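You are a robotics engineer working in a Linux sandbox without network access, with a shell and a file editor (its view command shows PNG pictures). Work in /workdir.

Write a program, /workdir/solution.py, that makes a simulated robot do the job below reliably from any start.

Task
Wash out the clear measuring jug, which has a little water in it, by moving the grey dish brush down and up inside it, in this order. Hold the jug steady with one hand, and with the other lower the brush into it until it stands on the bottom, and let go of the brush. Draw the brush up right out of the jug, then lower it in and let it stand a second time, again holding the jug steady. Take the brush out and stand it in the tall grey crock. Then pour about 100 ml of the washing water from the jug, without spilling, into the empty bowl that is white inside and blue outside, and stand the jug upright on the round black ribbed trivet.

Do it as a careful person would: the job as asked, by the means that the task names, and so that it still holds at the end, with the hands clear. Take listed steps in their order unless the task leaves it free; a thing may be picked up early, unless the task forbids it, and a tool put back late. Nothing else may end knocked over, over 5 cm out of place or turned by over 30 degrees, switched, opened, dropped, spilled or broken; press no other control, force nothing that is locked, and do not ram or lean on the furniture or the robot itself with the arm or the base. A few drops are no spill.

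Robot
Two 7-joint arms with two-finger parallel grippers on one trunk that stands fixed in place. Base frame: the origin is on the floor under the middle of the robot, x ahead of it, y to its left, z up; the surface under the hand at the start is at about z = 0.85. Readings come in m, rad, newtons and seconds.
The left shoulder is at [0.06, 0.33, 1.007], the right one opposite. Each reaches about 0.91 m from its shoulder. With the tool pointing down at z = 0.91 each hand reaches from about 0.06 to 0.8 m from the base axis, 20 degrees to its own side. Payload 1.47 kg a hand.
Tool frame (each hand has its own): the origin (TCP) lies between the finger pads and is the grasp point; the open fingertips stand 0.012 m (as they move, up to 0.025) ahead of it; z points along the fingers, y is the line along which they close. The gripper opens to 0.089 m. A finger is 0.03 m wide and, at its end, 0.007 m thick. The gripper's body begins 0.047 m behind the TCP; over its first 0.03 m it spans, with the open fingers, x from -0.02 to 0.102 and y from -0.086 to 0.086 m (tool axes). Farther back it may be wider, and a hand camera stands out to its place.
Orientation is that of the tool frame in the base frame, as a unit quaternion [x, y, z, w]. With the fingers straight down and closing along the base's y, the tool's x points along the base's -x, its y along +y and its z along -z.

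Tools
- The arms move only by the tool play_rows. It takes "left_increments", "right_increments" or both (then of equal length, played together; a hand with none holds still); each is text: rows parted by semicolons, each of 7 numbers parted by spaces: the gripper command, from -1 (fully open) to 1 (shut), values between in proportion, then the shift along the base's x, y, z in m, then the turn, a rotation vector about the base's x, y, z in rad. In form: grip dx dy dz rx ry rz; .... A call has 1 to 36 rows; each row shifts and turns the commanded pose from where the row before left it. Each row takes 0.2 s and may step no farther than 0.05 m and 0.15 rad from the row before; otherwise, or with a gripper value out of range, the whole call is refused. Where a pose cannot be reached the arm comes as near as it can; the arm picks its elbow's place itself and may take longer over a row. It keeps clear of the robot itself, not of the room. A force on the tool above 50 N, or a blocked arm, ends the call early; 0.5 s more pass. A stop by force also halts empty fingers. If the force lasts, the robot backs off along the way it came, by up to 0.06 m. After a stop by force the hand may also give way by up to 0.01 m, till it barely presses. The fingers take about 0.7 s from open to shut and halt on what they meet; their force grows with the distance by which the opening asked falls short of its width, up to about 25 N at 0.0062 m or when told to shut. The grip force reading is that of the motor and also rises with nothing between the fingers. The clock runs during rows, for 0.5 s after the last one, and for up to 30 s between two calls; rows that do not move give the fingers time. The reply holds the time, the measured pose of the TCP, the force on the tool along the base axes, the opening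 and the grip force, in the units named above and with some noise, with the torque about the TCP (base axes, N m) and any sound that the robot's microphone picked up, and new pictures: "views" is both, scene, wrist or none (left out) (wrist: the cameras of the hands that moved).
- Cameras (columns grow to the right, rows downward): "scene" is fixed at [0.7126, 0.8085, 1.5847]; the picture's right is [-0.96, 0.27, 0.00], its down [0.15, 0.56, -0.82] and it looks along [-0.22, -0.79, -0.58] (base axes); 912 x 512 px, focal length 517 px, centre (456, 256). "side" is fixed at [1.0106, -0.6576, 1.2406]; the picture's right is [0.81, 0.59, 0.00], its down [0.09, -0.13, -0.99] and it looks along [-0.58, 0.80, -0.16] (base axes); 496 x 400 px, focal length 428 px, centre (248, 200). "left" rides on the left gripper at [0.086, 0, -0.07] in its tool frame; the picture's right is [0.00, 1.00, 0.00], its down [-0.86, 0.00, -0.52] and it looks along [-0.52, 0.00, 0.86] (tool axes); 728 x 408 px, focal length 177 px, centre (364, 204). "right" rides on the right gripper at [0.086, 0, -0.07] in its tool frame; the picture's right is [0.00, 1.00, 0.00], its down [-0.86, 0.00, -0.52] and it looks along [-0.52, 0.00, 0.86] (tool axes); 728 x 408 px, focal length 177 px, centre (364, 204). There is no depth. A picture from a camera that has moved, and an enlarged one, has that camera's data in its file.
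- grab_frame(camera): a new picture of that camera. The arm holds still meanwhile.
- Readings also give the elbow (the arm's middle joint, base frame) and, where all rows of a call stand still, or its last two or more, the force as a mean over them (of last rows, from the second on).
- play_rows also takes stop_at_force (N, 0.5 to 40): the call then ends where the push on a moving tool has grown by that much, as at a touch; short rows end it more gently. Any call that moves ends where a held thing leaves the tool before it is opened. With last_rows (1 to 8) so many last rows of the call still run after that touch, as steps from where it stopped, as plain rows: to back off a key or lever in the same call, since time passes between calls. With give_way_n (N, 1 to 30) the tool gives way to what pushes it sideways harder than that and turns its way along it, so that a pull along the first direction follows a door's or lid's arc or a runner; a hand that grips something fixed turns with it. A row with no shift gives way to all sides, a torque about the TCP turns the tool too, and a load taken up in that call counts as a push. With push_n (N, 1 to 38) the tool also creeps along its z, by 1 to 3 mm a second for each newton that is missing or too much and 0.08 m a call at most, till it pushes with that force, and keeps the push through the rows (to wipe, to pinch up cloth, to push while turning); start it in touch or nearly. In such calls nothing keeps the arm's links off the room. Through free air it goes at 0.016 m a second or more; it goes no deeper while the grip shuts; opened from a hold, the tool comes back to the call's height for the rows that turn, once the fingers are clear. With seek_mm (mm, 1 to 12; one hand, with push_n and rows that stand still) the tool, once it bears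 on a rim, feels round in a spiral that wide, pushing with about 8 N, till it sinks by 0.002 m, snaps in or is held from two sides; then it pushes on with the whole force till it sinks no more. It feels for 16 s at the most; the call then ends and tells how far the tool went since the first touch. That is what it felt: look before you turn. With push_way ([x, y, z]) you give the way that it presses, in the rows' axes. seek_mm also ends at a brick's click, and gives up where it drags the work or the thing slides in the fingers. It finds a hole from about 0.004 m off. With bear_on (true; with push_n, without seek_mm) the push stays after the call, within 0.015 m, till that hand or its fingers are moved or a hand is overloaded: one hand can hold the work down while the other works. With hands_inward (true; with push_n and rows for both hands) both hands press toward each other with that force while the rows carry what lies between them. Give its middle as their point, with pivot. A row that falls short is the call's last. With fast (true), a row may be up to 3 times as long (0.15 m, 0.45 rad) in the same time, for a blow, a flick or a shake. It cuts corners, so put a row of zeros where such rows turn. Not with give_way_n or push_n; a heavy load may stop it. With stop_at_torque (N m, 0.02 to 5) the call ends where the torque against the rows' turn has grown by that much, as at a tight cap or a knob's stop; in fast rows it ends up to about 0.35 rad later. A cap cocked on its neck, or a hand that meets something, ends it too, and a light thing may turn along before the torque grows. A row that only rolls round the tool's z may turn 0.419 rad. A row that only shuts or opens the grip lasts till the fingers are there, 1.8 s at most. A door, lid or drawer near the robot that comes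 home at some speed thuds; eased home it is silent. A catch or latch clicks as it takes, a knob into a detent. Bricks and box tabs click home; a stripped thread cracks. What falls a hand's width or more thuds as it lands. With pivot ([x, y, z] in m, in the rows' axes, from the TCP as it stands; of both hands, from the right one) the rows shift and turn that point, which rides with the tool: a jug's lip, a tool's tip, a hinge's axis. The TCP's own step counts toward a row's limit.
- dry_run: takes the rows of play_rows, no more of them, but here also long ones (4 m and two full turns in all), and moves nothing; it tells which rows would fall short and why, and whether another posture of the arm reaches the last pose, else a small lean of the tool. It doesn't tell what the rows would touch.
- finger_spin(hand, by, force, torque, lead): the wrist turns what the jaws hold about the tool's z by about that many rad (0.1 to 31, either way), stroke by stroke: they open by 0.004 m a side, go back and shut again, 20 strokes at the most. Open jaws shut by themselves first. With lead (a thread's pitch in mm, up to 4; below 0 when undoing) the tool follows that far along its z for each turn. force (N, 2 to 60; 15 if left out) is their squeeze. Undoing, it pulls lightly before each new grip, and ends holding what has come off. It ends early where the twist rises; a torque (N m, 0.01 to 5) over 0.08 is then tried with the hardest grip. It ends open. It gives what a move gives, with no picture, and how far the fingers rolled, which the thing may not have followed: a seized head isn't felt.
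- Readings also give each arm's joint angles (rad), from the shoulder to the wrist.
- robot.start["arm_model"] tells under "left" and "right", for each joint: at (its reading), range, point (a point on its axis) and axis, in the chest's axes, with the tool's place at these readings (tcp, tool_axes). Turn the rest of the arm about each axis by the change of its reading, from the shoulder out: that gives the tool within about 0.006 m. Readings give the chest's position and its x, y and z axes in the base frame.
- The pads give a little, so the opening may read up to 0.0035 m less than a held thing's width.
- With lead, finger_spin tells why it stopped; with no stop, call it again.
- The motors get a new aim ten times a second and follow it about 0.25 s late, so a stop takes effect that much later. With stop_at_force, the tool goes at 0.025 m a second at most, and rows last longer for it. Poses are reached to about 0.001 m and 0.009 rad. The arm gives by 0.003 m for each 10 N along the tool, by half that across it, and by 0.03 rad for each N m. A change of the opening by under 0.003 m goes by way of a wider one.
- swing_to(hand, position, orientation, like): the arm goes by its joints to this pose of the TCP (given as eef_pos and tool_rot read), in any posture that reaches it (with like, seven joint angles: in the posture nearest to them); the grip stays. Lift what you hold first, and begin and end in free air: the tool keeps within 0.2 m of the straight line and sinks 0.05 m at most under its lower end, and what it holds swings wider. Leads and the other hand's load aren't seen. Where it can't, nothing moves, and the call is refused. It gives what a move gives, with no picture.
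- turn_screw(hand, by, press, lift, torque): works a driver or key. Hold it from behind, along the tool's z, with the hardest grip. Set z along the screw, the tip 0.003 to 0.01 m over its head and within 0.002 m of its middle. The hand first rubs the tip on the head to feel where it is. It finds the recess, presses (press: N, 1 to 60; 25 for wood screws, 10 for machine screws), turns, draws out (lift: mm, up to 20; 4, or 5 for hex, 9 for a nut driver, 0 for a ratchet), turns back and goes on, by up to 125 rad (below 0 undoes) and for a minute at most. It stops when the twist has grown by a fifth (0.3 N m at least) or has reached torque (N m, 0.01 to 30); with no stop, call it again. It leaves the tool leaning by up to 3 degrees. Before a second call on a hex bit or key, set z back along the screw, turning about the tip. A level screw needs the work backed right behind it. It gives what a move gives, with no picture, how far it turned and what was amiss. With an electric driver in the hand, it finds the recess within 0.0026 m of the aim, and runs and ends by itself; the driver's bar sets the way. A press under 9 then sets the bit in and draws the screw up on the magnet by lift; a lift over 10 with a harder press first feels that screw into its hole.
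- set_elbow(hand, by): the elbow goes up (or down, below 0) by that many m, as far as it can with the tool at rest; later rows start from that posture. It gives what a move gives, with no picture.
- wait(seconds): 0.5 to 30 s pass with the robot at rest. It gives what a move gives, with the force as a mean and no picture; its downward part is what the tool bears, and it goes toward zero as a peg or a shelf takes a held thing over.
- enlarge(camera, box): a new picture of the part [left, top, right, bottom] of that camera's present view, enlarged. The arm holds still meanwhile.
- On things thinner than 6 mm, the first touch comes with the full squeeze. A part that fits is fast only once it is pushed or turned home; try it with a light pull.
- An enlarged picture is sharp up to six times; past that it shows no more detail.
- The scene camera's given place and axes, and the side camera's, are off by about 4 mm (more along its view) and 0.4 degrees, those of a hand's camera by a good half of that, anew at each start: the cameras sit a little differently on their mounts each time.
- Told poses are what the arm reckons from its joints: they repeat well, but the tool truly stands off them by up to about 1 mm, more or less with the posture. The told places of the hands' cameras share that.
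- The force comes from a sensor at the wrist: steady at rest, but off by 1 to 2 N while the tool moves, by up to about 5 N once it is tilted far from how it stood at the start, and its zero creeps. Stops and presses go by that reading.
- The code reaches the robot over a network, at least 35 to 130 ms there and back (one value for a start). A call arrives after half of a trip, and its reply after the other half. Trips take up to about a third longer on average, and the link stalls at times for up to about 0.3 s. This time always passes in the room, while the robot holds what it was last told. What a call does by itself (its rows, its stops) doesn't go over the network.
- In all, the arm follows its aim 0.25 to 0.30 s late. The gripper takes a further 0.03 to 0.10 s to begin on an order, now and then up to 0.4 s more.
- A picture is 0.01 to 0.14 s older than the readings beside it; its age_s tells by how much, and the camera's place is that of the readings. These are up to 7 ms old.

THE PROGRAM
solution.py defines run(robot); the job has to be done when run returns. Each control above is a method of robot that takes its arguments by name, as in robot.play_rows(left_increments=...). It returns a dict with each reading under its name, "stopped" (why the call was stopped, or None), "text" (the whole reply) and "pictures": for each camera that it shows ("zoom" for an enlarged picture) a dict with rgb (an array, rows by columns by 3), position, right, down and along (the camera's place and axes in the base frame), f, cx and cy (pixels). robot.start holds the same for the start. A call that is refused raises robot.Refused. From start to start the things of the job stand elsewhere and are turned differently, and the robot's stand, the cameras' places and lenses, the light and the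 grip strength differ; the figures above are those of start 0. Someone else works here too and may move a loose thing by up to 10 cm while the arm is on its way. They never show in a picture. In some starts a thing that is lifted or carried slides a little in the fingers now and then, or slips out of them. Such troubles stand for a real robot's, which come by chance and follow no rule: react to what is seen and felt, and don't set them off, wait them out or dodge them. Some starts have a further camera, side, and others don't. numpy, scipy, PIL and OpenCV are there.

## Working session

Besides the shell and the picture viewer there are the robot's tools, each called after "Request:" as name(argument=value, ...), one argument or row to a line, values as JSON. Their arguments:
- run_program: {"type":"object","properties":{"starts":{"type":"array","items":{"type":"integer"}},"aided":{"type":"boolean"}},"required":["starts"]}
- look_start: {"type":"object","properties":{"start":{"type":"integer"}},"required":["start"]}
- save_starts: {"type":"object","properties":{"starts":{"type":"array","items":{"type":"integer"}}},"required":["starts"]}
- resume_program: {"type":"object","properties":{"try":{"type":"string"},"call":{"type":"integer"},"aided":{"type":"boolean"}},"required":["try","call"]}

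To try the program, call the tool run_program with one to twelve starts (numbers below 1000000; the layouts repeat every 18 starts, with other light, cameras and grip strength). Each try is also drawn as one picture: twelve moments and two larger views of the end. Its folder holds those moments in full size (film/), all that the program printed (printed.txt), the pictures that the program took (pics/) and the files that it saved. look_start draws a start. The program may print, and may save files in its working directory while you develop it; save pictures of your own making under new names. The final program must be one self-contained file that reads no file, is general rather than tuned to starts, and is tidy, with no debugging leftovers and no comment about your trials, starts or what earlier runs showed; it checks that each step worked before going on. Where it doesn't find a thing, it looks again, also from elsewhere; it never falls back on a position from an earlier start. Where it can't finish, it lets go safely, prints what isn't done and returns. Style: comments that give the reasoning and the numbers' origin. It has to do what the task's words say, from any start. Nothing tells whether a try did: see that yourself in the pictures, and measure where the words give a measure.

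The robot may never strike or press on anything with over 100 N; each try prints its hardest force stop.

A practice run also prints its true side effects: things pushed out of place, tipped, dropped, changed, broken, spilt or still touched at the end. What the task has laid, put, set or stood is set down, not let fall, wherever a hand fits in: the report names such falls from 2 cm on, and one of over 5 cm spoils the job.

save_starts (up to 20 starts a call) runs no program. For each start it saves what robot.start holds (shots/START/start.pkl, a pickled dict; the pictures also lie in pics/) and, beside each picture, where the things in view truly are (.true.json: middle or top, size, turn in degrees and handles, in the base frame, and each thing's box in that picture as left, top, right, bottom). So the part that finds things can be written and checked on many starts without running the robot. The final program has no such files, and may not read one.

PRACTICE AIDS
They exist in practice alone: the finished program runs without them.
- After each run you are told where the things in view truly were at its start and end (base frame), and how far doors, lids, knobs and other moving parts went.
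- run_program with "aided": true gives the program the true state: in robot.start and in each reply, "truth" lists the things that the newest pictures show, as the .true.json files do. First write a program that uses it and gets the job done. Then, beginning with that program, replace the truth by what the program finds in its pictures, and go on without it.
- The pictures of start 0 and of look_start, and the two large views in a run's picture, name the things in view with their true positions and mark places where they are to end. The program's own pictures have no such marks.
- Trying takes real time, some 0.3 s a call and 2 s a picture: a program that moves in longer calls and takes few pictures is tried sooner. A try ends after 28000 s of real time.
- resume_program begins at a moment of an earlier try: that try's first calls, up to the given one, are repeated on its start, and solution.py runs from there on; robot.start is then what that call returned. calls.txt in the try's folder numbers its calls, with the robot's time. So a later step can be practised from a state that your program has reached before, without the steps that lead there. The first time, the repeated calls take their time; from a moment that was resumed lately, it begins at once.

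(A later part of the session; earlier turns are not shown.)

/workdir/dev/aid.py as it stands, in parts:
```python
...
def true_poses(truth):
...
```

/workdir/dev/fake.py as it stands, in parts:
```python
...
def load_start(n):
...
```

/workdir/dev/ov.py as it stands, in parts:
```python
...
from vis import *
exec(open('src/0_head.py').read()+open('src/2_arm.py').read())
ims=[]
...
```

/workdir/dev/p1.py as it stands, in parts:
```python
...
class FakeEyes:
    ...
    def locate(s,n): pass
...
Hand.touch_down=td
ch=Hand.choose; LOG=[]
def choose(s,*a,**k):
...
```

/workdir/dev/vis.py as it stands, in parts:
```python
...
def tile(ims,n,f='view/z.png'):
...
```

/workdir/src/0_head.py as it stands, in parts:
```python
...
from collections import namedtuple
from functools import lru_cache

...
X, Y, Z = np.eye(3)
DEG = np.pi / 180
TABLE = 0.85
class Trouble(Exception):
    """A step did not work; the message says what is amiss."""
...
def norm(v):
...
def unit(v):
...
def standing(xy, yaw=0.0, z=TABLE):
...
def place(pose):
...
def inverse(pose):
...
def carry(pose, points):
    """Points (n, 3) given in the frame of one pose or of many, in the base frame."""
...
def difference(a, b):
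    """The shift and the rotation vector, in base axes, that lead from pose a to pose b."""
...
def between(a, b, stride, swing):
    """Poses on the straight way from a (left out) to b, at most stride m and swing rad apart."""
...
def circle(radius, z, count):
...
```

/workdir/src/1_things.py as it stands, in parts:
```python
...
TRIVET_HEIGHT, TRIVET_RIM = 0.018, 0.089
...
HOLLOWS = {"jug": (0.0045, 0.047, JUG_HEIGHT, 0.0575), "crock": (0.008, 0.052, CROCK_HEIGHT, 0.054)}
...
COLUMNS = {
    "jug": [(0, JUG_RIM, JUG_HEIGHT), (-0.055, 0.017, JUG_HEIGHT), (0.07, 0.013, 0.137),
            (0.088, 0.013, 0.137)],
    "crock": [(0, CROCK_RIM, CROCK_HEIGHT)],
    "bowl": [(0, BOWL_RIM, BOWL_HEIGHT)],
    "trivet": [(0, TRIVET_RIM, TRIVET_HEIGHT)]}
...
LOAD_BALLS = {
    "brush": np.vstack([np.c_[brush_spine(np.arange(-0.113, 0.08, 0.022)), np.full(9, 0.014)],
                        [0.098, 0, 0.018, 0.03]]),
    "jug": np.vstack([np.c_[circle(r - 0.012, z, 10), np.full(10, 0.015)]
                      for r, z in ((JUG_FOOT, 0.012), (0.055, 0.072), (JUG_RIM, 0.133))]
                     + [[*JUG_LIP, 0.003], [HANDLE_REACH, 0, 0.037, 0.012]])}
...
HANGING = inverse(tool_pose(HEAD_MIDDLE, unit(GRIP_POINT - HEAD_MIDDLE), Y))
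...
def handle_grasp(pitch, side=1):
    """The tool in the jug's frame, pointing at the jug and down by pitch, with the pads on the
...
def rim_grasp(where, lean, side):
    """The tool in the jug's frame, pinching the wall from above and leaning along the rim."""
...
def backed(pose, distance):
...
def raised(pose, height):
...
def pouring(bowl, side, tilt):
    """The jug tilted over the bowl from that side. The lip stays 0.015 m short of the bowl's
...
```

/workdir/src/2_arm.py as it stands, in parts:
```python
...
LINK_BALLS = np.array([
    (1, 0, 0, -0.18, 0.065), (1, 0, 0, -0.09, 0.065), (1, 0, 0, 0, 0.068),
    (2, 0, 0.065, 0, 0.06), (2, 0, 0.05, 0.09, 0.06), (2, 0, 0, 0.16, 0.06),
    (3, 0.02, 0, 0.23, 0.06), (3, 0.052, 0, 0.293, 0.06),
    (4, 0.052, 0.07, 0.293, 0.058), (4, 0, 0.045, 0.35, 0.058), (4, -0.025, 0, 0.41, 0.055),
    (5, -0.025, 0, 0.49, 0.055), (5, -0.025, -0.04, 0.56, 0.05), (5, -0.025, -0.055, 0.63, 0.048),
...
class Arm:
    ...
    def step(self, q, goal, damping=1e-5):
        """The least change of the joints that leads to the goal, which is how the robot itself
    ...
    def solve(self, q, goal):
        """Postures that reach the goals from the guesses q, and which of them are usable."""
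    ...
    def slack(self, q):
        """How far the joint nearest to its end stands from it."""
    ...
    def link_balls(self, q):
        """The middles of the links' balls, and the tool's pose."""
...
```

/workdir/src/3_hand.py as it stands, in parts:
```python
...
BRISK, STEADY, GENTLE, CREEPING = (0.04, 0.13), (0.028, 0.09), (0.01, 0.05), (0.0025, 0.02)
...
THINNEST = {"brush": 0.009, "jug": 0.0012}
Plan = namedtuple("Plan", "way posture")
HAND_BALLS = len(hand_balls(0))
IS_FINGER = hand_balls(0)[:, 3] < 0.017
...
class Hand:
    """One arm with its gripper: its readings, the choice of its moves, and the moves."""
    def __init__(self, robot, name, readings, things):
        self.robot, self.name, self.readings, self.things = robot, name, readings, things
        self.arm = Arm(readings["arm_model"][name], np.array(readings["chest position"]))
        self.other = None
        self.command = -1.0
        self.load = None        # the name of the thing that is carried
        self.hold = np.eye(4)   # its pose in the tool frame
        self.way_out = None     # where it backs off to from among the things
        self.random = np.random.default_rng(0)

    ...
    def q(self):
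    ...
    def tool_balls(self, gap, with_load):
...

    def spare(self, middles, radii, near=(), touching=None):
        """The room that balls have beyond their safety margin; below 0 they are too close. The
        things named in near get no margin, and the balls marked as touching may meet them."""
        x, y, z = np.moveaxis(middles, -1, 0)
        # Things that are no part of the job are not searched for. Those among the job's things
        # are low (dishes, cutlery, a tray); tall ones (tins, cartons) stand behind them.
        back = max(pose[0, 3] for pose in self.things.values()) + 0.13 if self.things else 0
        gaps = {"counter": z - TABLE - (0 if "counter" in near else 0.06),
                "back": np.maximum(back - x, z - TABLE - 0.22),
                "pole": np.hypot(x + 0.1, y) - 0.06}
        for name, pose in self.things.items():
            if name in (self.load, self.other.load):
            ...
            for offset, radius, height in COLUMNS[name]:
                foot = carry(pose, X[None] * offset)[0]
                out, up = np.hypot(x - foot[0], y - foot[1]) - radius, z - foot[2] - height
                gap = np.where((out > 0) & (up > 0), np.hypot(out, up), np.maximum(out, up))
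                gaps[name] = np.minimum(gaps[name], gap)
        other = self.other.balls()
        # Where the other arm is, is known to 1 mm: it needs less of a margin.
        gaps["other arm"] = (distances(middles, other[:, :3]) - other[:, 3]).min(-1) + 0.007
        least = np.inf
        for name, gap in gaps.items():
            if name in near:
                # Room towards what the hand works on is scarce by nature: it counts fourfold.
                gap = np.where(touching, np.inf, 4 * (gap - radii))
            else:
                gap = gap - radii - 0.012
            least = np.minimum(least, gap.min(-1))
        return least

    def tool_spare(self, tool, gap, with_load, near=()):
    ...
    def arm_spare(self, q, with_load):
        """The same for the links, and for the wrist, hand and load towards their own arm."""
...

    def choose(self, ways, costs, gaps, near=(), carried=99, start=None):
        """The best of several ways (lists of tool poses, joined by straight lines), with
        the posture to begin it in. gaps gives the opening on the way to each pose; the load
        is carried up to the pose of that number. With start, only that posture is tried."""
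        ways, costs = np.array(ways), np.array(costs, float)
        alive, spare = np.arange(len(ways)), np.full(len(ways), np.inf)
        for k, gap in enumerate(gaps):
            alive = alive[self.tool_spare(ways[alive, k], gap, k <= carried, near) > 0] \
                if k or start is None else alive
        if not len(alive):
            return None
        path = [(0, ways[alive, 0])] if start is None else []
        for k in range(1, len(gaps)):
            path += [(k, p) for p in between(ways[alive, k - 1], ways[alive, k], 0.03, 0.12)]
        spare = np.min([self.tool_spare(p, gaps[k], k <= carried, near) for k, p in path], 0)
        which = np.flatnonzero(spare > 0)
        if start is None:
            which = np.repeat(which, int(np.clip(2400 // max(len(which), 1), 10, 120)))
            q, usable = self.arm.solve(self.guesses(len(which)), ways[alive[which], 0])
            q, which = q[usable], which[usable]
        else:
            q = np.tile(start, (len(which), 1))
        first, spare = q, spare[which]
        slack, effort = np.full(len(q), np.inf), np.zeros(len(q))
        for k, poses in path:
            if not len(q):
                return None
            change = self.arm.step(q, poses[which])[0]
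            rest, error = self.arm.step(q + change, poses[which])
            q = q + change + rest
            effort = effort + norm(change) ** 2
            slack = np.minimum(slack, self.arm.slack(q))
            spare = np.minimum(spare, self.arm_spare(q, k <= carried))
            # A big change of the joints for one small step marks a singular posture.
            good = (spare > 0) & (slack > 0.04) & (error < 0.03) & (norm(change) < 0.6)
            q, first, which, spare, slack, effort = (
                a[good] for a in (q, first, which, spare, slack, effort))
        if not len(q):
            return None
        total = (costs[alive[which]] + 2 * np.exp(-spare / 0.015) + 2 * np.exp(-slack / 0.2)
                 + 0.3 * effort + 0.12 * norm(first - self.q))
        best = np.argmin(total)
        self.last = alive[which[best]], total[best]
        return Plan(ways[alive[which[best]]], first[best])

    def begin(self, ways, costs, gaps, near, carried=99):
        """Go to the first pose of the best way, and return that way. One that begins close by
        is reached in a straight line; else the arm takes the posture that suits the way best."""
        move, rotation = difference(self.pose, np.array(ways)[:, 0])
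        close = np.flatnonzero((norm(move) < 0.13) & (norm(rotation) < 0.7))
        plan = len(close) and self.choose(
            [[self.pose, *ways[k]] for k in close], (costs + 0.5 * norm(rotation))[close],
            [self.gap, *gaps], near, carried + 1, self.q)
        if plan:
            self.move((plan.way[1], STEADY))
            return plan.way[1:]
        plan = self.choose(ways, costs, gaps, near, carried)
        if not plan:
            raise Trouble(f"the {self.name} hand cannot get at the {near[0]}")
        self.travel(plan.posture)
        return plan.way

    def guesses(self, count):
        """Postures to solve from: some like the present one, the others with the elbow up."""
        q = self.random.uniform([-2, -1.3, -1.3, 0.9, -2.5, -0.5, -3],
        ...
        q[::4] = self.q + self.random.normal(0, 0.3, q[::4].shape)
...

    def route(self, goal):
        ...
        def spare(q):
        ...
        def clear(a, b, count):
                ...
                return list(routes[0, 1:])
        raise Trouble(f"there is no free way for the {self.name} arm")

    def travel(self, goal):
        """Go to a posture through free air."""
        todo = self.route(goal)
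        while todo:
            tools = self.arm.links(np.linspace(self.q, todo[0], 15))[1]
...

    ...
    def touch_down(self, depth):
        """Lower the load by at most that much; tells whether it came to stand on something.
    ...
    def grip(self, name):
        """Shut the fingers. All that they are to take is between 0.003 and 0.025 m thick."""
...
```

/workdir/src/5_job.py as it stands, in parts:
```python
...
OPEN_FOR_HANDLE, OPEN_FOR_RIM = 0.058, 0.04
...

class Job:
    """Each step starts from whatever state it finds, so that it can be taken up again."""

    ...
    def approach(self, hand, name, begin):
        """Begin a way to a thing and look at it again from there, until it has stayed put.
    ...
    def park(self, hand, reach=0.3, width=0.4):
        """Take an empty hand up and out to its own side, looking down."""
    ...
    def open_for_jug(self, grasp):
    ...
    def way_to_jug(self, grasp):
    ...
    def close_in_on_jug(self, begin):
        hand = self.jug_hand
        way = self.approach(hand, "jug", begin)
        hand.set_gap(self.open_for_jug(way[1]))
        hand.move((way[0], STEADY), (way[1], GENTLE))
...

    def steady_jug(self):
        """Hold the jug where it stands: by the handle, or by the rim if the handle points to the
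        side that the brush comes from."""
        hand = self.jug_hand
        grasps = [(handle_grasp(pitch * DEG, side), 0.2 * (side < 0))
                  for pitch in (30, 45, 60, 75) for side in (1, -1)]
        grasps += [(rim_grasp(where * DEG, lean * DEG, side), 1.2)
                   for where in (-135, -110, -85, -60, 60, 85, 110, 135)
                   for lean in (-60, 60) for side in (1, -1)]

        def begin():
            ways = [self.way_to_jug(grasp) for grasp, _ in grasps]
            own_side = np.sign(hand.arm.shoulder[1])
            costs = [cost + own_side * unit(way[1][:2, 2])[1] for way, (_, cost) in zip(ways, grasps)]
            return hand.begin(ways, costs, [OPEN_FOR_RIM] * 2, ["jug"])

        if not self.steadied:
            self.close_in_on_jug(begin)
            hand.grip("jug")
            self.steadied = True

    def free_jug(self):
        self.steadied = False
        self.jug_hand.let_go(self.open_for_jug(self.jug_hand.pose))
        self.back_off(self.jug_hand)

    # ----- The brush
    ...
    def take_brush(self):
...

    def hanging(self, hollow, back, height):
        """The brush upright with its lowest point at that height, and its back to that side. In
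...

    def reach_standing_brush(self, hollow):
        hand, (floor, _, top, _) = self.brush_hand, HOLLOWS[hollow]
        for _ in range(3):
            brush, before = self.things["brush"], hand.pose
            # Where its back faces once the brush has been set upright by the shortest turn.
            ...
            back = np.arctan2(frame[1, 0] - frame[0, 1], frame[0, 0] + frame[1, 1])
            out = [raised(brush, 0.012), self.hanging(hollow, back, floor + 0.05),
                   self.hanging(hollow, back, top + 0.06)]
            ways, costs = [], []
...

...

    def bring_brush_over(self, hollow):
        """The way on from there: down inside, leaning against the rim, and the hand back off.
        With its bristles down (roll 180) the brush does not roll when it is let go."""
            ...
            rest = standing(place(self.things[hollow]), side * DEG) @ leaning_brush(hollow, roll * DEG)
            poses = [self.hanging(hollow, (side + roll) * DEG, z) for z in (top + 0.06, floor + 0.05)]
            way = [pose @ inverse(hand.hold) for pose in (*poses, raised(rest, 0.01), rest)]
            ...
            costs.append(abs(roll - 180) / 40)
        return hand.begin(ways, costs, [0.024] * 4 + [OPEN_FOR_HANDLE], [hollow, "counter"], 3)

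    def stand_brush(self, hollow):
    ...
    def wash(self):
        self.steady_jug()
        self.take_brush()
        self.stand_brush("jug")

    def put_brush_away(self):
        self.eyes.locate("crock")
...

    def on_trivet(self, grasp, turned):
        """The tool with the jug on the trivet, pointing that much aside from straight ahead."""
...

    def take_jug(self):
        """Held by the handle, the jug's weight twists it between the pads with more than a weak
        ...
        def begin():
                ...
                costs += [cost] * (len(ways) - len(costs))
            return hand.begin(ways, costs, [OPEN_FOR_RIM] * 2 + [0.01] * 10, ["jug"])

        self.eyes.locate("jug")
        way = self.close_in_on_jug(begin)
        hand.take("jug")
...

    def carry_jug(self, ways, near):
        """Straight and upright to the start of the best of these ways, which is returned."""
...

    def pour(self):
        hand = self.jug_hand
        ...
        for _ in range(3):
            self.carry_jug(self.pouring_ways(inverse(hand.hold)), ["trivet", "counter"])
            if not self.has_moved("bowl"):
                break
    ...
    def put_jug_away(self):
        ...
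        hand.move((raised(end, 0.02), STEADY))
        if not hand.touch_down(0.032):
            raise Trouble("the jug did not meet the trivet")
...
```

```bash
cd /workdir; python3 - <<'E'
s=open('src/3_hand.py').read()
s=s.replace('''    def choose(self, ways, costs, gaps, near=(), carried=99, start=None):
        """The best of several ways (lists of tool poses, joined by straight lines), with
        the posture to begin it in. gaps gives the opening on the way to each pose; the load
        is carried up to the pose of that number. With start, only that posture is tried."""
''','''    def plans(self, ways, costs, gaps, near=(), carried=99, start=None):
        """Those of the ways (lists of tool poses, joined by straight lines) that the arm can
        follow, each in its best posture, the best first. gaps gives the opening on the way to each
        pose; the load is carried up to the pose of that number. start is the only posture to try."""
''').replace('''        if not len(alive):
            return None''','''        if not len(alive):
            return []''').replace('''            if not len(q):
                return None
            change''','''            if not len(q):
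                return []
            change''').replace('''        if not len(q):
            return None
        total''','''        total''').replace('''        best = np.argmin(total)
        self.last = alive[which[best]], total[best]
        return Plan(ways[alive[which[best]]], first[best])
''','''        order = np.argsort(total)
        order = order[np.sort(np.unique(which[order], return_index=True)[1])]
        return [Plan(ways[alive[which[k]]], first[k], q[k], total[k]) for k in order]
''').replace('"way posture")','"way first last cost")   # first and last are postures').replace('''        alive, spare = np.arange(len(ways)), np.full(len(ways), np.inf)
''','''        alive = np.arange(len(ways))
''')
a=s.index('    def begin(self'); b=s.index('    def guesses')
s=s[:a]+'''    def begin(self, ways, costs, gaps, near, carried=99, sequel=lambda plan: 0):
        """Go to the first pose of the best way, and return that way. One that begins close by
        is reached in a straight line, which also keeps the jug upright; else the arm takes the
        posture that suits the way best. sequel gives the cost of what has to follow a plan."""
        def ranked(plans):
            rated = ((plan.cost + sequel(plan), plan) for plan in plans[:25])
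            usable = itertools.islice((pair for pair in rated if pair[0] < np.inf), 4)
            return [plan for _, plan in sorted(usable, key=lambda pair: pair[0])]

        move, rotation = difference(self.pose, np.array(ways)[:, 0])
        close = np.flatnonzero((norm(move) < 0.13) & (norm(rotation) < 0.7) | (self.load == "jug"))
        if len(close):
            for plan in ranked(self.plans(
                    [[self.pose, *ways[k]] for k in close], (costs + 0.5 * norm(rotation))[close],
                    [self.gap, *gaps], near, carried + 1, self.q)):
                self.move((plan.way[1], STEADY))
                return plan.way[1:]
        for plan in ranked(self.plans(ways, costs, gaps, near, carried)):
            route = self.route(plan.first)
            if route:
                self.travel(route)
                return plan.way
        raise Trouble(f"the {self.name} hand cannot get to the {near[0]}")

    def after(self, plan, gap):
        """A stand-in for this hand as it would be at the end of a plan."""
        twin = copy(self)
        twin.readings = {
            self.name + "_eef_pos": place(plan.way[-1]), self.name + "_finger_gap": gap,
            self.name + "_tool_rot": Rotation.from_matrix(plan.way[-1, :3, :3]).as_quat(),
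            self.name + "_joint angles": plan.last}
        return twin

'''+s[b:]
s=s.replace('''        raise Trouble(f"there is no free way for the {self.name} arm")
''','''        return []
''').replace('''    def travel(self, goal):
        """Go to a posture through free air."""
        todo = self.route(goal)
''','''    def travel(self, todo):
''')
open('src/3_hand.py','w').write(s)
s=open('src/0_head.py').read()
s=s.replace('from functools','from copy import copy\nfrom functools')
open('src/0_head.py','w').write(s)

s=open('src/5_job.py').read()
a=s.index('    def steady_jug'); b=s.index('    def free_jug')
s=s[:a]+'''    def steady_jug(self):
        """Hold the jug where it stands, in a way that leaves room for the brush: by the handle,
        or by the rim if the handle points away or to the side that the brush comes from."""
        hand = self.jug_hand
        grasps, costs = zip(*(
            [(handle_grasp(pitch * DEG, side), 0.3 * (side < 0))
             for pitch in (20, 35, 50, 70) for side in (1, -1)]
            + [(rim_grasp(where * DEG, lean * DEG, side), 1)
               for where in (-135, -110, -85, -60, 60, 85, 110, 135)
               for lean in (-45, 45) for side in (1, -1)]))

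        def dipping(plan):
            other = copy(self.brush_hand)
            other.other = hand.after(plan, self.open_for_jug(plan.way[-1]) - 0.035)
            return least_cost(other.plans(*self.ways_into("jug", other)))

        def begin():
            ways = [self.way_to_jug(grasp) for grasp in grasps]
            return hand.begin(ways, costs, [OPEN_FOR_RIM] * 2, ["jug"], sequel=dipping)

        self.park(self.brush_hand, width=0.25)
        self.close_in_on_jug(begin)
        hand.grip("jug")
        self.steadied = True

'''+s[b:]
a=s.index('    def hanging'); b=s.index('    def reach_standing')
s=s[:a]+'''    def hanging(self, hollow, back, height, beside):
        """The brush upright with its lowest point at that height, and its back to that side. In
        the jug it keeps 0.012 m away from the knuckles of the hand beside it."""
        foot = place(self.things[hollow])
        if hollow == "jug":
            foot = foot + 0.012 * unit((foot - place(backed(beside.pose, 0.04))) * [1, 1, 0])
        return standing(foot, back, TABLE + height + 0.026) @ HANGING

'''+s[b:]
s=s.replace('''self.hanging(hollow, back, floor + 0.05),
                   self.hanging(hollow, back, top + 0.06)]''','''self.hanging(hollow, back, floor + 0.05, hand.other),
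                   self.hanging(hollow, back, top + 0.06, hand.other)]''')
s=s.replace('''    def bring_brush_over(self, hollow):
        """The way on from there: down''','''    def ways_into(self, hollow, hand):
        """The brush over the hollow, down''').replace('''        hand, (floor, _, top, _) = self.brush_hand, HOLLOWS[hollow]
        ways, costs = [], []
        for roll, side''','''        floor, _, top, _ = HOLLOWS[hollow]
        ways, costs = [], []
        for roll, side''').replace('''(side + roll) * DEG, z) for z in (top + 0.06, floor + 0.05)]''','''(side + roll) * DEG, z, hand.other)
                     for z in (top + 0.06, floor + 0.05)]''').replace('''        return hand.begin(ways, costs, [0.024] * 4 + [OPEN_FOR_HANDLE], [hollow, "counter"], 3)
''','''        return ways, costs, [0.024] * 4 + [OPEN_FOR_HANDLE], [hollow, "counter"], 3

    def bring_brush_over(self, hollow):
        return self.brush_hand.begin(*self.ways_into(hollow, self.brush_hand))
''').replace('''        self.steady_jug()
        self.take_brush()
''','''        self.take_brush()
        if not self.steadied:
            self.steady_jug()
''')
a=s.index('    def on_trivet'); b=s.index('    def take_jug')
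s=s[:a]+'''    def ways_onto_trivet(self, hand):
        ends = [standing(place(self.things["trivet"]), yaw, TABLE + TRIVET_HEIGHT) @ inverse(hand.hold)
                for yaw in np.arange(0, 360, 15) * DEG]
        return ([[raised(end, 0.125), end] for end in ends], [0] * len(ends), [hand.gap] * 2,
                ["trivet", "counter"])

    def pouring_ways(self, grasp):
        """For each side of the bowl: over it, tilted, and upright again."""
        return [[pouring(self.things["bowl"], side, tilt * DEG) @ grasp
                 for tilt in (0, 30, 60, 86, 60, 30, 0)] for side in np.arange(0, 360, 20) * DEG]

    def cost_onto_trivet(self, plan, hold):
        hand = self.jug_hand.after(plan, 0.01)
        hand.load, hand.hold = "jug", hold
        ways, costs, gaps, near = self.ways_onto_trivet(hand)
        return least_cost(hand.plans([[hand.pose, *way] for way in ways], costs, [0.01, *gaps], near,
                                     start=hand.q))

'''+s[b:]
s=s.replace('''[OPEN_FOR_RIM] * 2 + [0.01] * 10, ["jug"])

        self.eyes.locate("jug")
''','''[OPEN_FOR_RIM] * 2 + [0.01] * 8, ["jug"], sequel=(
                lambda plan: self.cost_onto_trivet(plan, inverse(plan.way[-9]) @ self.things["jug"])))

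''').replace('''        hand = self.jug_hand
        way = self.approach(hand, "jug", begin)''','''        hand = self.jug_hand
        self.eyes.locate("jug")
        way = self.approach(hand, "jug", begin)''')
a=s.index('    def carry_jug'); b=s.index('    def pour(self')
s=s[:a]+s[b:]
s=s.replace('''            self.carry_jug(self.pouring_ways(inverse(hand.hold)), ["trivet", "counter"])
''','''            ways = self.pouring_ways(inverse(hand.hold))
            hand.begin(ways, [0] * len(ways), [hand.gap] * 7, ["bowl"],
                       sequel=lambda plan: self.cost_onto_trivet(plan, hand.hold))
''')
a=s.index('        for _ in range(3):\n            ends'); b=s.index('        if not hand.touch_down(0.032)')
s=s[:a]+'''        way = self.approach(hand, "trivet", lambda: hand.begin(*self.ways_onto_trivet(hand)))
        hand.move((raised(way[1], 0.02), STEADY))
'''+s[b:]
s=s.replace('''class Job:''','''def least_cost(plans):
    return plans[0].cost if plans else np.inf


class Job:''')
open('src/5_job.py','w').write(s)

s=open('dev/p1.py').read()
a=s.index('ch=Hand.choose'); b=s.index('jit=')
s=s[:a]+'''bg=Hand.begin; pl=Hand.plans; LOG=[]; ALL=[]
def plans(s,*a,**k): r=pl(s,*a,**k); ALL.extend(r); return r
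def begin(s,ways,*a,**k):
    t=time.process_time(); f=[x.name for x in traceback.extract_stack() if x.name not in('begin','<lambda>','approach','close_in_on_jug')][-1]; LOG.append(f[:8]+':'); ALL.clear(); t0=s.robot.t
    w=bg(s,ways,*a,**k); i=[k for k,x in enumerate(ways) if np.allclose(x,w)][0]; c=[p.cost for p in ALL if len(p.way)>=len(w) and np.allclose(p.way[-len(w):],w)][-1]
    LOG[-1]+=f"{i//18 if f=='take_jug' else i//24 if 'bring' in f else i}/{c:.1f}"+(f"({time.process_time()-t:.0f}s)" if time.process_time()-t>2.5 else '')+(f"[{s.robot.t-t0:.0f}]" if s.robot.t-t0>8 else '')
    if c<2 and f not in('steady_jug','take_jug') and '[' not in LOG[-1]: LOG.pop()
    return w
Hand.begin=begin; Hand.plans=plans
'''+s[b:]
open('dev/p1.py','w').write(s)
E
export OMP_NUM_THREADS=1; cd dev; (python3 p1.py 0 9 > /tmp/o1 2>&1 & python3 p1.py 9 18 >/tmp/o2 2>&1; wait); cat /tmp/o1 /tmp/o2
```

```text
0 yaw 22 95 FAIL the right hand cannot get to the jug t=22 cpu=3 steady_j:32/1.6 bring_br:
1 yaw 82 -96 FAIL the right hand cannot get to the brush t=1 cpu=0 reach_ly:
2 yaw 179 -111 FAIL the right hand cannot get to the brush t=1 cpu=0 reach_ly:
3 yaw 89 -77 ok t=116 cpu=7 steady_j:2/1.5(3s) take_jug:16/4.8
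4 yaw -165 155 FAIL the left hand cannot get to the jug t=77 cpu=9 steady_j:7/1.4 take_jug:
5 yaw 90 -65 ok t=114 cpu=6 reach_ly:4/2.4 steady_j:2/1.5 reach_st:6/2.4 take_jug:16/4.7
6 yaw -8 82 FAIL the right hand cannot get to the jug t=22 cpu=3 steady_j:24/1.7 bring_br:
7 yaw -44 92 FAIL the right hand cannot get to the jug t=22 cpu=3 steady_j:38/1.6(3s) bring_br:
8 yaw 173 -94 FAIL the left hand fell short of its goal t=109 cpu=11 steady_j:7/1.2(3s) take_jug:11/1.7(4s) put_jug_:
9 yaw 101 -78 ok t=116 cpu=6 steady_j:2/1.5 take_jug:16/4.9
10 yaw 174 112 FAIL the right hand cannot get to the jug t=22 cpu=3 steady_j:9/1.8 bring_br:
11 yaw -146 -177 ok t=115 cpu=8 steady_j:7/1.2 take_jug:10/1.0(3s)
12 yaw -15 -80 FAIL the right hand cannot get to the jug t=21 cpu=3 steady_j:36/1.6(3s) bring_br:
13 yaw 90 3 ok t=114 cpu=6 steady_j:2/1.5 take_jug:16/4.8
14 yaw -114 118 FAIL the right hand cannot get to the jug t=21 cpu=2 steady_j:33/1.6 bring_br:
15 yaw 88 -59 FAIL the right hand cannot get to the brush t=1 cpu=0 reach_ly:
16 yaw 2 78 FAIL the right hand cannot get to the jug t=23 cpu=2 steady_j:32/1.6 bring_br:
17 yaw -22 -85 FAIL the right hand cannot get to the jug t=18 cpu=2 steady_j:36/1.7 bring_br:
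```

```bash
cd /workdir; python3 - <<'E'
s=open('src/3_hand.py').read()
a=s.index('    def spare(self'); b=s.index('        x, y, z = np.moveaxis(middles')
head=s[a:b]
s=s[:a]+'''    def clearances(self, middles):
        """How far points are from each obstacle."""
'''+s[b:]
s=s.replace('''        least = np.inf
        for name, gap in gaps.items():''','''        return gaps

'''+head+'''        least = np.inf
        for name, gap in self.clearances(middles).items():''')
open('src/3_hand.py','w').write(s)
s=open('src/5_job.py').read()
s=s.replace('''        the jug it keeps 0.012 m away from the knuckles of the hand beside it."""
        foot = place(self.things[hollow])
        if hollow == "jug":
            foot = foot + 0.012 * unit((foot - place(backed(beside.pose, 0.04))) * [1, 1, 0])
''','''        the jug it gives way by up to 0.016 m to the knuckles of a hand that pinches the rim."""
        foot = place(self.things[hollow])[:2]
        away = foot - place(backed(beside.pose, 0.04))[:2]
        foot = foot + unit(away) * np.clip(0.095 - norm(away), 0, 0.016)
''')
open('src/5_job.py','w').write(s)
s=open('dev/p1.py').read()
s=s.replace('''    w=bg(s,ways,*a,**k); i=''','''    try: w=bg(s,ways,*a,**k)
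    except Trouble:
        if WHY: why(s,ways,*a)
        raise
    if WHY==f: why(s,ways,*a)
    i=''').replace('bg=Hand.begin','''import os, collections
WHY=os.environ.get('WHY')
def why(s,ways,costs,gaps,near,carried=99):
    C=collections.Counter()
    for wi,w in enumerate(ways):
        path=[(0,w[0])]+[(k,p) for k in range(1,len(w)) for p in between(w[k-1],w[k],.03,.12)]; bad=None
        for k,p in path:
            if s.tool_spare(p,gaps[k],k<=carried,near)<=0:
                b=s.tool_balls(gaps[k],k<=carried); tch=np.r_[IS_FINGER,np.ones(len(b)-HAND_BALLS,bool)]
                g={n:(np.where(tch,9,v-b[:,3]) if n in near else v-b[:,3]-.012) for n,v in s.clearances(carry(p,b[:,:3])).items()}
                n=min(g,key=lambda n:g[n].min()); bad=(k,n,int(g[n].argmin())); break
        if not bad:
            q,u=s.arm.solve(s.guesses(60),w[0]); q=q[u]; bad='ok' if len(q) else 'noik'
            for k,p in path:
                if not len(q): break
                ch=s.arm.step(q,p)[0]; r,e=s.arm.step(q+ch,p); q=q+ch+r
                ok=np.array([s.arm_spare(q,k<=carried)>0,s.arm.slack(q)>.04,e<.03,norm(ch)<.6])
                if not ok.all(0).any():
                    j=int(ok[:,0].argmin()); bad=(k,['arm','slack','err','sing'][j])
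                    if j==0:
                        g={n:(v-LINK_BALLS[5:,4]-.022) for n,v in s.clearances(s.arm.link_balls(q[0])[0][5:]).items()}; n=min(g,key=lambda n:g[n].min()); bad+=(n,int(g[n].argmin())+5) if g[n].min()<0 else('self',)
                    if j==1: bad+=(int(np.minimum(q[0]-s.arm.low,s.arm.high-q[0]).argmin())+1,)
                q=q[ok.all(0)]
        C[(wi//18,bad) if len(ways)>200 and bad=='ok' else bad]+=1
    print(C.most_common(24))
bg=Hand.begin''').replace("    f.T=T\n","    f.T=T; f.closed=lambda h: .0245 if h=='right' else .008 if f.gap[h]<.01 or abs(f.gap[h]-.04)<.003 else .022\n")
open('dev/p1.py','w').write(s)
E
export OMP_NUM_THREADS=1; cd dev; (WHY=take_jug python3 p1.py 0 5 > /tmp/o1 2>&1 & WHY=1 python3 p1.py 6 18 >/tmp/o2 2>&1; wait); cat /tmp/o1 /tmp/o2
```

```text
Traceback (most recent call last):
  File "/workdir/dev/p1.py", line 66, in <module>
    try: run(f); r='ok'
         ~~~^^^
  File "/workdir/src/5_job.py", line 355, in run
    step()
    ~~~~^^
  File "/workdir/src/5_job.py", line 238, in wash
    self.take_brush()
    ~~~~~~~~~~~~~~~^^
  File "/workdir/src/5_job.py", line 139, in take_brush
    way = self.reach_standing_brush(hollow) if hollow else self.reach_lying_brush()
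                                                           ~~~~~~~~~~~~~~~~~~~~~~^^
  File "/workdir/src/5_job.py", line 156, in reach_lying_brush
    return self.approach(self.brush_hand, "brush", begin)
           ~~~~~~~~~~~~~^^^^^^^^^^^^^^^^^^^^^^^^^^^^^^^^^
  File "/workdir/src/5_job.py", line 51, in approach
    way = begin()
  File "/workdir/src/5_job.py", line 153, in begin
    return self.brush_hand.begin(ways, abs(slants - 12) / 15,
           ~~~~~~~~~~~~~~~~~~~~~^^^^^^^^^^^^^^^^^^^^^^^^^^^^^
  File "/workdir/dev/p1.py", line 45, in begin
    try: w=bg(s,ways,*a,**k)
           ~~^^^^^^^^^^^^^^^
  File "/workdir/src/3_hand.py", line 185, in begin
    for plan in ranked(self.plans(ways, costs, gaps, near, carried)):
                       ~~~~~~~~~~^^^^^^^^^^^^^^^^^^^^^^^^^^^^^^^^^^
  File "/workdir/dev/p1.py", line 42, in plans
    def plans(s,*a,**k): r=pl(s,*a,**k); ALL.extend(r); return r
                           ~~^^^^^^^^^^
  File "/workdir/src/3_hand.py", line 132, in plans
    alive = alive[self.tool_spare(ways[alive, k], gap, k <= carried, near) > 0] \
                  ~~~~~~~~~~~~~~~^^^^^^^^^^^^^^^^^^^^^^^^^^^^^^^^^^^^^^^^^
  File "/workdir/src/3_hand.py", line 111, in tool_spare
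    return self.spare(carry(tool, balls[:, :3]), balls[:, 3], near, touching)
           ~~~~~~~~~~^^^^^^^^^^^^^^^^^^^^^^^^^^^^^^^^^^^^^^^^^^^^^^^^^^^^^^^^
  File "/workdir/src/3_hand.py", line 99, in spare
    for name, gap in self.clearances(middles).items():
                     ~~~~~~~~~~~~~~~^^^^^^^^^
  File "/workdir/src/3_hand.py", line 74, in clearances
    gaps = {"counter": z - TABLE - (0 if "counter" in near else 0.06),
                                                      ^^^^
NameError: name 'near' is not defined
Traceback (most recent call last):
  File "/workdir/dev/p1.py", line 66, in <module>
    try: run(f); r='ok'
         ~~~^^^
  File "/workdir/src/5_job.py", line 355, in run
    step()
    ~~~~^^
  File "/workdir/src/5_job.py", line 238, in wash
    self.take_brush()
    ~~~~~~~~~~~~~~~^^
  File "/workdir/src/5_job.py", line 139, in take_brush
    way = self.reach_standing_brush(hollow) if hollow else self.reach_lying_brush()
                                                           ~~~~~~~~~~~~~~~~~~~~~~^^
  File "/workdir/src/5_job.py", line 156, in reach_lying_brush
    return self.approach(self.brush_hand, "brush", begin)
           ~~~~~~~~~~~~~^^^^^^^^^^^^^^^^^^^^^^^^^^^^^^^^^
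  File "/workdir/src/5_job.py", line 51, in approach
    way = begin()
  File "/workdir/src/5_job.py", line 153, in begin
    return self.brush_hand.begin(ways, abs(slants - 12) / 15,
           ~~~~~~~~~~~~~~~~~~~~~^^^^^^^^^^^^^^^^^^^^^^^^^^^^^
  File "/workdir/dev/p1.py", line 45, in begin
    try: w=bg(s,ways,*a,**k)
           ~~^^^^^^^^^^^^^^^
  File "/workdir/src/3_hand.py", line 185, in begin
    for plan in ranked(self.plans(ways, costs, gaps, near, carried)):
                       ~~~~~~~~~~^^^^^^^^^^^^^^^^^^^^^^^^^^^^^^^^^^
  File "/workdir/dev/p1.py", line 42, in plans
    def plans(s,*a,**k): r=pl(s,*a,**k); ALL.extend(r); return r
                           ~~^^^^^^^^^^
  File "/workdir/src/3_hand.py", line 132, in plans
    alive = alive[self.tool_spare(ways[alive, k], gap, k <= carried, near) > 0] \
                  ~~~~~~~~~~~~~~~^^^^^^^^^^^^^^^^^^^^^^^^^^^^^^^^^^^^^^^^^
  File "/workdir/src/3_hand.py", line 111, in tool_spare
    return self.spare(carry(tool, balls[:, :3]), balls[:, 3], near, touching)
           ~~~~~~~~~~^^^^^^^^^^^^^^^^^^^^^^^^^^^^^^^^^^^^^^^^^^^^^^^^^^^^^^^^
  File "/workdir/src/3_hand.py", line 99, in spare
    for name, gap in self.clearances(middles).items():
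                     ~~~~~~~~~~~~~~~^^^^^^^^^
  File "/workdir/src/3_hand.py", line 74, in clearances
    gaps = {"counter": z - TABLE - (0 if "counter" in near else 0.06),
                                                      ^^^^
NameError: name 'near' is not defined
```

```bash
cd /workdir; sed -i 's/def clearances(self, middles)/def clearances(self, middles, near=())/; s/self.clearances(middles).items/self.clearances(middles, near).items/' src/3_hand.py; sed -i 's/s.clearances(carry(p,b\[:,:3\]))/s.clearances(carry(p,b[:,:3]),near)/' dev/p1.py
export OMP_NUM_THREADS=1; cd dev; (WHY=take_jug python3 p1.py 0 5 > /tmp/o1 2>&1 & WHY=1 python3 p1.py 6 18 >/tmp/o2 2>&1; wait); cat /tmp/o1 /tmp/o2 | cut -c1-700
```

```text
[('noik', 54), ((6, 'arm', 'counter', 15), 25), ((6, 'arm', 'jug', 15), 21), ((5, 'ok'), 17), ((12, 'ok'), 16), ((6, 'arm', 'self'), 13), ((3, 'slack', 7), 12), ((13, 'ok'), 12), ((2, 'ok'), 11), ((6, 'arm', 'counter', 8), 10), ((3, 'slack', 4), 10), ((14, 'ok'), 10), ((15, 'ok'), 10), ((6, 'slack', 7), 9), ((3, 'ok'), 9), ((6, 'arm', 'counter', 13), 8), ((5, 'arm', 'counter', 8), 8), ((11, 'ok'), 8), ((6, 'arm', 'jug', 13), 7), ((4, 'ok'), 7), ((10, 'ok'), 6), ((6, 'arm', 'counter', 14), 4), ((6, 'slack', 4), 3), ((5, 'slack', 7), 2)]
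0 yaw 22 95 ok t=120 cpu=49 steady_j:32/1.6 bring_br:2/2.7 bring_br:2/2.1 bring_br:2/2.1 bring_br:2/2.1 take_jug:11/1.7(43s)
[((1, 'jug', 11), 2), ((0, 'jug', 11), 2), ((4, 'arm', 'other arm', 14), 1)]
1 yaw 82 -96 FAIL the right hand cannot get to the brush t=1 cpu=0 reach_ly:
[((1, 'jug', 0), 3), ((0, 'jug', 0), 2)]
2 yaw 179 -111 FAIL the right hand cannot get to the brush t=1 cpu=0 reach_ly:
[('noik', 72), ((3, 'slack', 4), 47), ((3, 'slack', 7), 13), ((5, 'ok'), 12), ((13, 'ok'), 11), ((15, 'ok'), 11), ((4, 'ok'), 10), ((3, 'err'), 10), ((12, 'ok'), 10), ((6, 'arm', 'counter', 15), 8), ((3, 'ok'), 8), ((6, 'ok'), 8), ((14, 'ok'), 8), ((6, 'arm', 'counter', 8), 7), ((6, 'arm', 'jug', 15), 6), ((6, 'slack', 7), 6), ((2, 'ok'), 6), ((7, 'ok'), 6), ((3, 'slack', 6), 5), ((16, 'ok'), 5), ((5, 'arm', 'self'), 4), ((6, 'arm', 'counter', 14), 4), ((3, 'arm', 'self'), 3), ((3, 'arm', 'counter', 5), 3)]
3 yaw 89 -77 ok t=117 cpu=46 steady_j:2/1.5(3s) take_jug:16/4.8(40s)
[((3, 'slack', 4), 35), ((6, 'arm', 'counter', 15), 23), ((3, 'slack', 7), 16), ((4, 'ok'), 15), ((5, 'ok'), 15), ((13, 'ok'), 15), ((2, 'ok'), 13), ((6, 'ok'), 13), ((7, 'ok'), 13), ((15, 'ok'), 13), ((11, 'ok'), 12), ((3, 'arm', 'self'), 11), ((12, 'ok'), 10), ((3, 'err'), 9), ((6, 'arm', 'jug', 15), 9), ((3, 'ok'), 8), ((10, 'ok'), 8), ((14, 'ok'), 8), ((6, 'arm', 'counter', 13), 7), ((6, 'slack', 7), 5), ((3, 'arm', 'counter', 8), 5), ((16, 'ok'), 5), ((3, 'sing'), 3), ((6, 'arm', 'self'), 3)]
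4 yaw -165 155 FAIL the left hand cannot get to the jug t=77 cpu=58 steady_j:7/1.4 take_jug:
[('noik', 90), ((2, 'slack', 4), 36), ((6, 'arm', 'counter', 15), 23), ((0, 'arm', 'other arm', 15), 19), ((3, 'slack', 4), 19), ((2, 'ok'), 13), ((3, 'ok'), 12), ((6, 'slack', 7), 11), ((6, 'arm', 'self'), 9), ((0, 'arm', 'other arm', 12), 9), ((10, 'ok'), 9), ((0, 'arm', 'other arm', 11), 8), ((11, 'ok'), 7), ((12, 'ok'), 6), ((13, 'ok'), 6), ((6, 'arm', 'counter', 8), 5), ((6, 'arm', 'jug', 13), 4), ((3, 'slack', 7), 4), ((6, 'slack', 4), 3), ((6, 'arm', 'jug', 15), 3), ((3, 'arm', 'counter', 5), 2), ((5, 'slack', 7), 2), ((5, 'slack', 4), 1), ((6, 'arm', 'counter', 14), 1)]
6 yaw -8 82 FAIL the left hand cannot get to the jug t=78 cpu=39 steady_j:24/1.7 bring_br:2/2.6 bring_br:2/2.1 bring_br:2/2.1 bring_br:2/2.1 take_jug:
7 yaw -44 92 ok t=122 cpu=7 steady_j:38/1.6(3s) bring_br:1/2.6 bring_br:1/2.1 bring_br:1/2.1 bring_br:1/2.1 take_jug:15/3.3 pour:5/2.3
[('noik', 17), ((1, 'back', 0), 5), ((1, 'back', 4), 2)]
8 yaw 173 -94 FAIL the left hand fell short of its goal t=109 cpu=11 steady_j:7/1.2 take_jug:11/1.7(4s) put_jug_:
9 yaw 101 -78 ok t=116 cpu=6 steady_j:2/1.5 take_jug:16/4.9
10 yaw 174 112 ok t=116 cpu=7 steady_j:9/1.8 bring_br:2/2.6 bring_br:2/2.2 reach_st:6/2.2 bring_br:2/2.2 bring_br:2/2.2 reach_st:6/2.2 take_jug:4/3.7
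11 yaw -146 -177 ok t=115 cpu=8 steady_j:7/1.2 take_jug:10/1.0
[('noik', 162), ((3, 'slack', 4), 43), ((2, 'slack', 4), 36), ((6, 'arm', 'counter', 15), 15), ((3, 'slack', 7), 11), ((6, 'arm', 'counter', 13), 6), ((6, 'arm', 'jug', 15), 6), ((6, 'slack', 5), 3), ((6, 'arm', 'counter', 14), 3), ((3, 'ok'), 3), ((6, 'arm', 'counter', 7), 2), ((6, 'slack', 7), 2), ((6, 'arm', 'jug', 13), 2), ((6, 'arm', 'counter', 8), 2), ((3, 'arm', 'pole', 8), 1), ((3, 'arm', 'counter', 8), 1), ((3, 'err'), 1), ((3, 'arm', 'counter', 7), 1), ((2, 'ok'), 1), ((5, 'arm', 'counter', 7), 1), ((4, 'arm', 'counter', 5), 1), ((3, 'arm', 'counter', 5), 1), ((9, 'slack', 4), 1), ((5, 'slack', 4), 1)]
12 yaw -15 -80 FAIL the left hand cannot get to the jug t=79 cpu=30 steady_j:36/1.6 bring_br:2/2.5 bring_br:2/2.1 bring_br:2/2.3 bring_br:2/2.2 take_jug:
13 yaw 90 3 ok t=114 cpu=7 steady_j:2/1.5 take_jug:16/4.8
[((6, 'arm', 'counter', 15), 30), ((3, 'slack', 4), 27), ((3, 'slack', 7), 18), ((4, 'ok'), 15), ((13, 'ok'), 14), ((2, 'ok'), 13), ((3, 'arm', 'self'), 13), ((6, 'ok'), 13), ((12, 'ok'), 13), ((15, 'ok'), 12), ((3, 'slack', 6), 11), ((11, 'ok'), 11), ((5, 'ok'), 10), ((7, 'ok'), 8), ((14, 'ok'), 8), ((3, 'err'), 7), ((10, 'ok'), 7), ((6, 'arm', 'jug', 15), 6), ((6, 'slack', 7), 6), ((6, 'arm', 'self'), 5), ((3, 'ok'), 5), ((16, 'ok'), 5), ((6, 'arm', 'jug', 13), 4), ((3, 'arm', 'counter', 8), 4)]
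14 yaw -114 118 FAIL the left hand cannot get to the jug t=77 cpu=59 steady_j:18/1.6 bring_br:2/2.7 bring_br:2/2.2 reach_st:30/2.4 bring_br:2/2.2 bring_br:2/2.2 reach_st:30/2.2 take_jug:
[((4, 'other arm', 9), 2), ((0, 'arm', 'other arm', 15), 1), ((4, 'arm', 'other arm', 14), 1), ((4, 'arm', 'other arm', 15), 1)]
15 yaw 88 -59 FAIL the right hand cannot get to the brush t=1 cpu=0 reach_ly:
16 yaw 2 78 ok t=122 cpu=7 steady_j:32/1.6 bring_br:2/2.7 bring_br:2/2.1 bring_br:2/2.1 bring_br:2/2.1 take_jug:3/1.2
[('noik', 155), ((6, 'arm', 'counter', 15), 23), ((3, 'slack', 7), 10), ((6, 'slack', 7), 8), ((3, 'ok'), 8), ((10, 'ok'), 8), ((6, 'arm', 'counter', 14), 7), ((6, 'arm', 'jug', 14), 7), ((6, 'arm', 'jug', 15), 7), ((11, 'ok'), 7), ((3, 'brush', 2), 7), ((6, 'jug', 3), 6), ((6, 'jug', 9), 6), ((6, 'arm', 'self'), 5), ((6, 'jug', 0), 4), ((6, 'arm', 'jug', 17), 4), ((6, 'arm', 'counter', 13), 3), ((3, 'arm', 'pole', 7), 3), ((6, 'arm', 'counter', 8), 3), ((3, 'arm', 'counter', 5), 3), ((2, 'ok'), 3), ((6, 'arm', 'jug', 11), 2), ((5, 'arm', 'self'), 2), ((3, 'arm', 'counter', 8), 2)]
17 yaw -22 -85 FAIL the left hand cannot get to the jug t=74 cpu=38 steady_j:36/1.7 bring_br:2/2.5 bring_br:2/2.2 bring_br:2/2.2 bring_br:2/2.2 take_jug:
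```

```bash
cd /workdir/dev; export OMP_NUM_THREADS=1; cat > /tmp/b.py <<'E'
import sys; sys.path.insert(0,'/workdir/dev')
from lib import *
ims=[]
for s in range(18):
    d=load_start(s); T=true_poses(d['truth']); im=np.full((400,440,3),255,'u1'); P=lambda p:(int((0.65-p[1])*400),int((1.0-p[0])*400))
    for n,p in T.items():
        b=np.c_[carry(p,LOAD_BALLS['brush'][:,:3]),LOAD_BALLS['brush'][:,3]] if n=='brush' else np.array([[*carry(p,X[None]*o)[0],r] for o,r,h in COLUMNS[n]])
        for x in b: cv2.circle(im,P(x),int(x[3]*400),dict(jug=(0,150,0),crock=(90,90,90),bowl=(255,0,0),trivet=(0,0,0),brush=(0,0,255))[n],1)
    for y in(.33,-.33): cv2.circle(im,P([.06,y]),24,(0,160,255),-1)
    cv2.putText(im,str(s),(5,20),0,.7,(0,0,0),2); im[-1]=0; im[:,-1]=0; ims.append(im)
tile(ims,5); print(np.array(d['arm_model']['left']['range']).T)
E
python3 /tmp/b.py
```

```text
[[-3.054 -2.025 -3.054 -0.052 -3.054 -1.658 -3.054]
 [ 3.054  2.059  3.054  3.159  3.054  3.107  3.054]]
```

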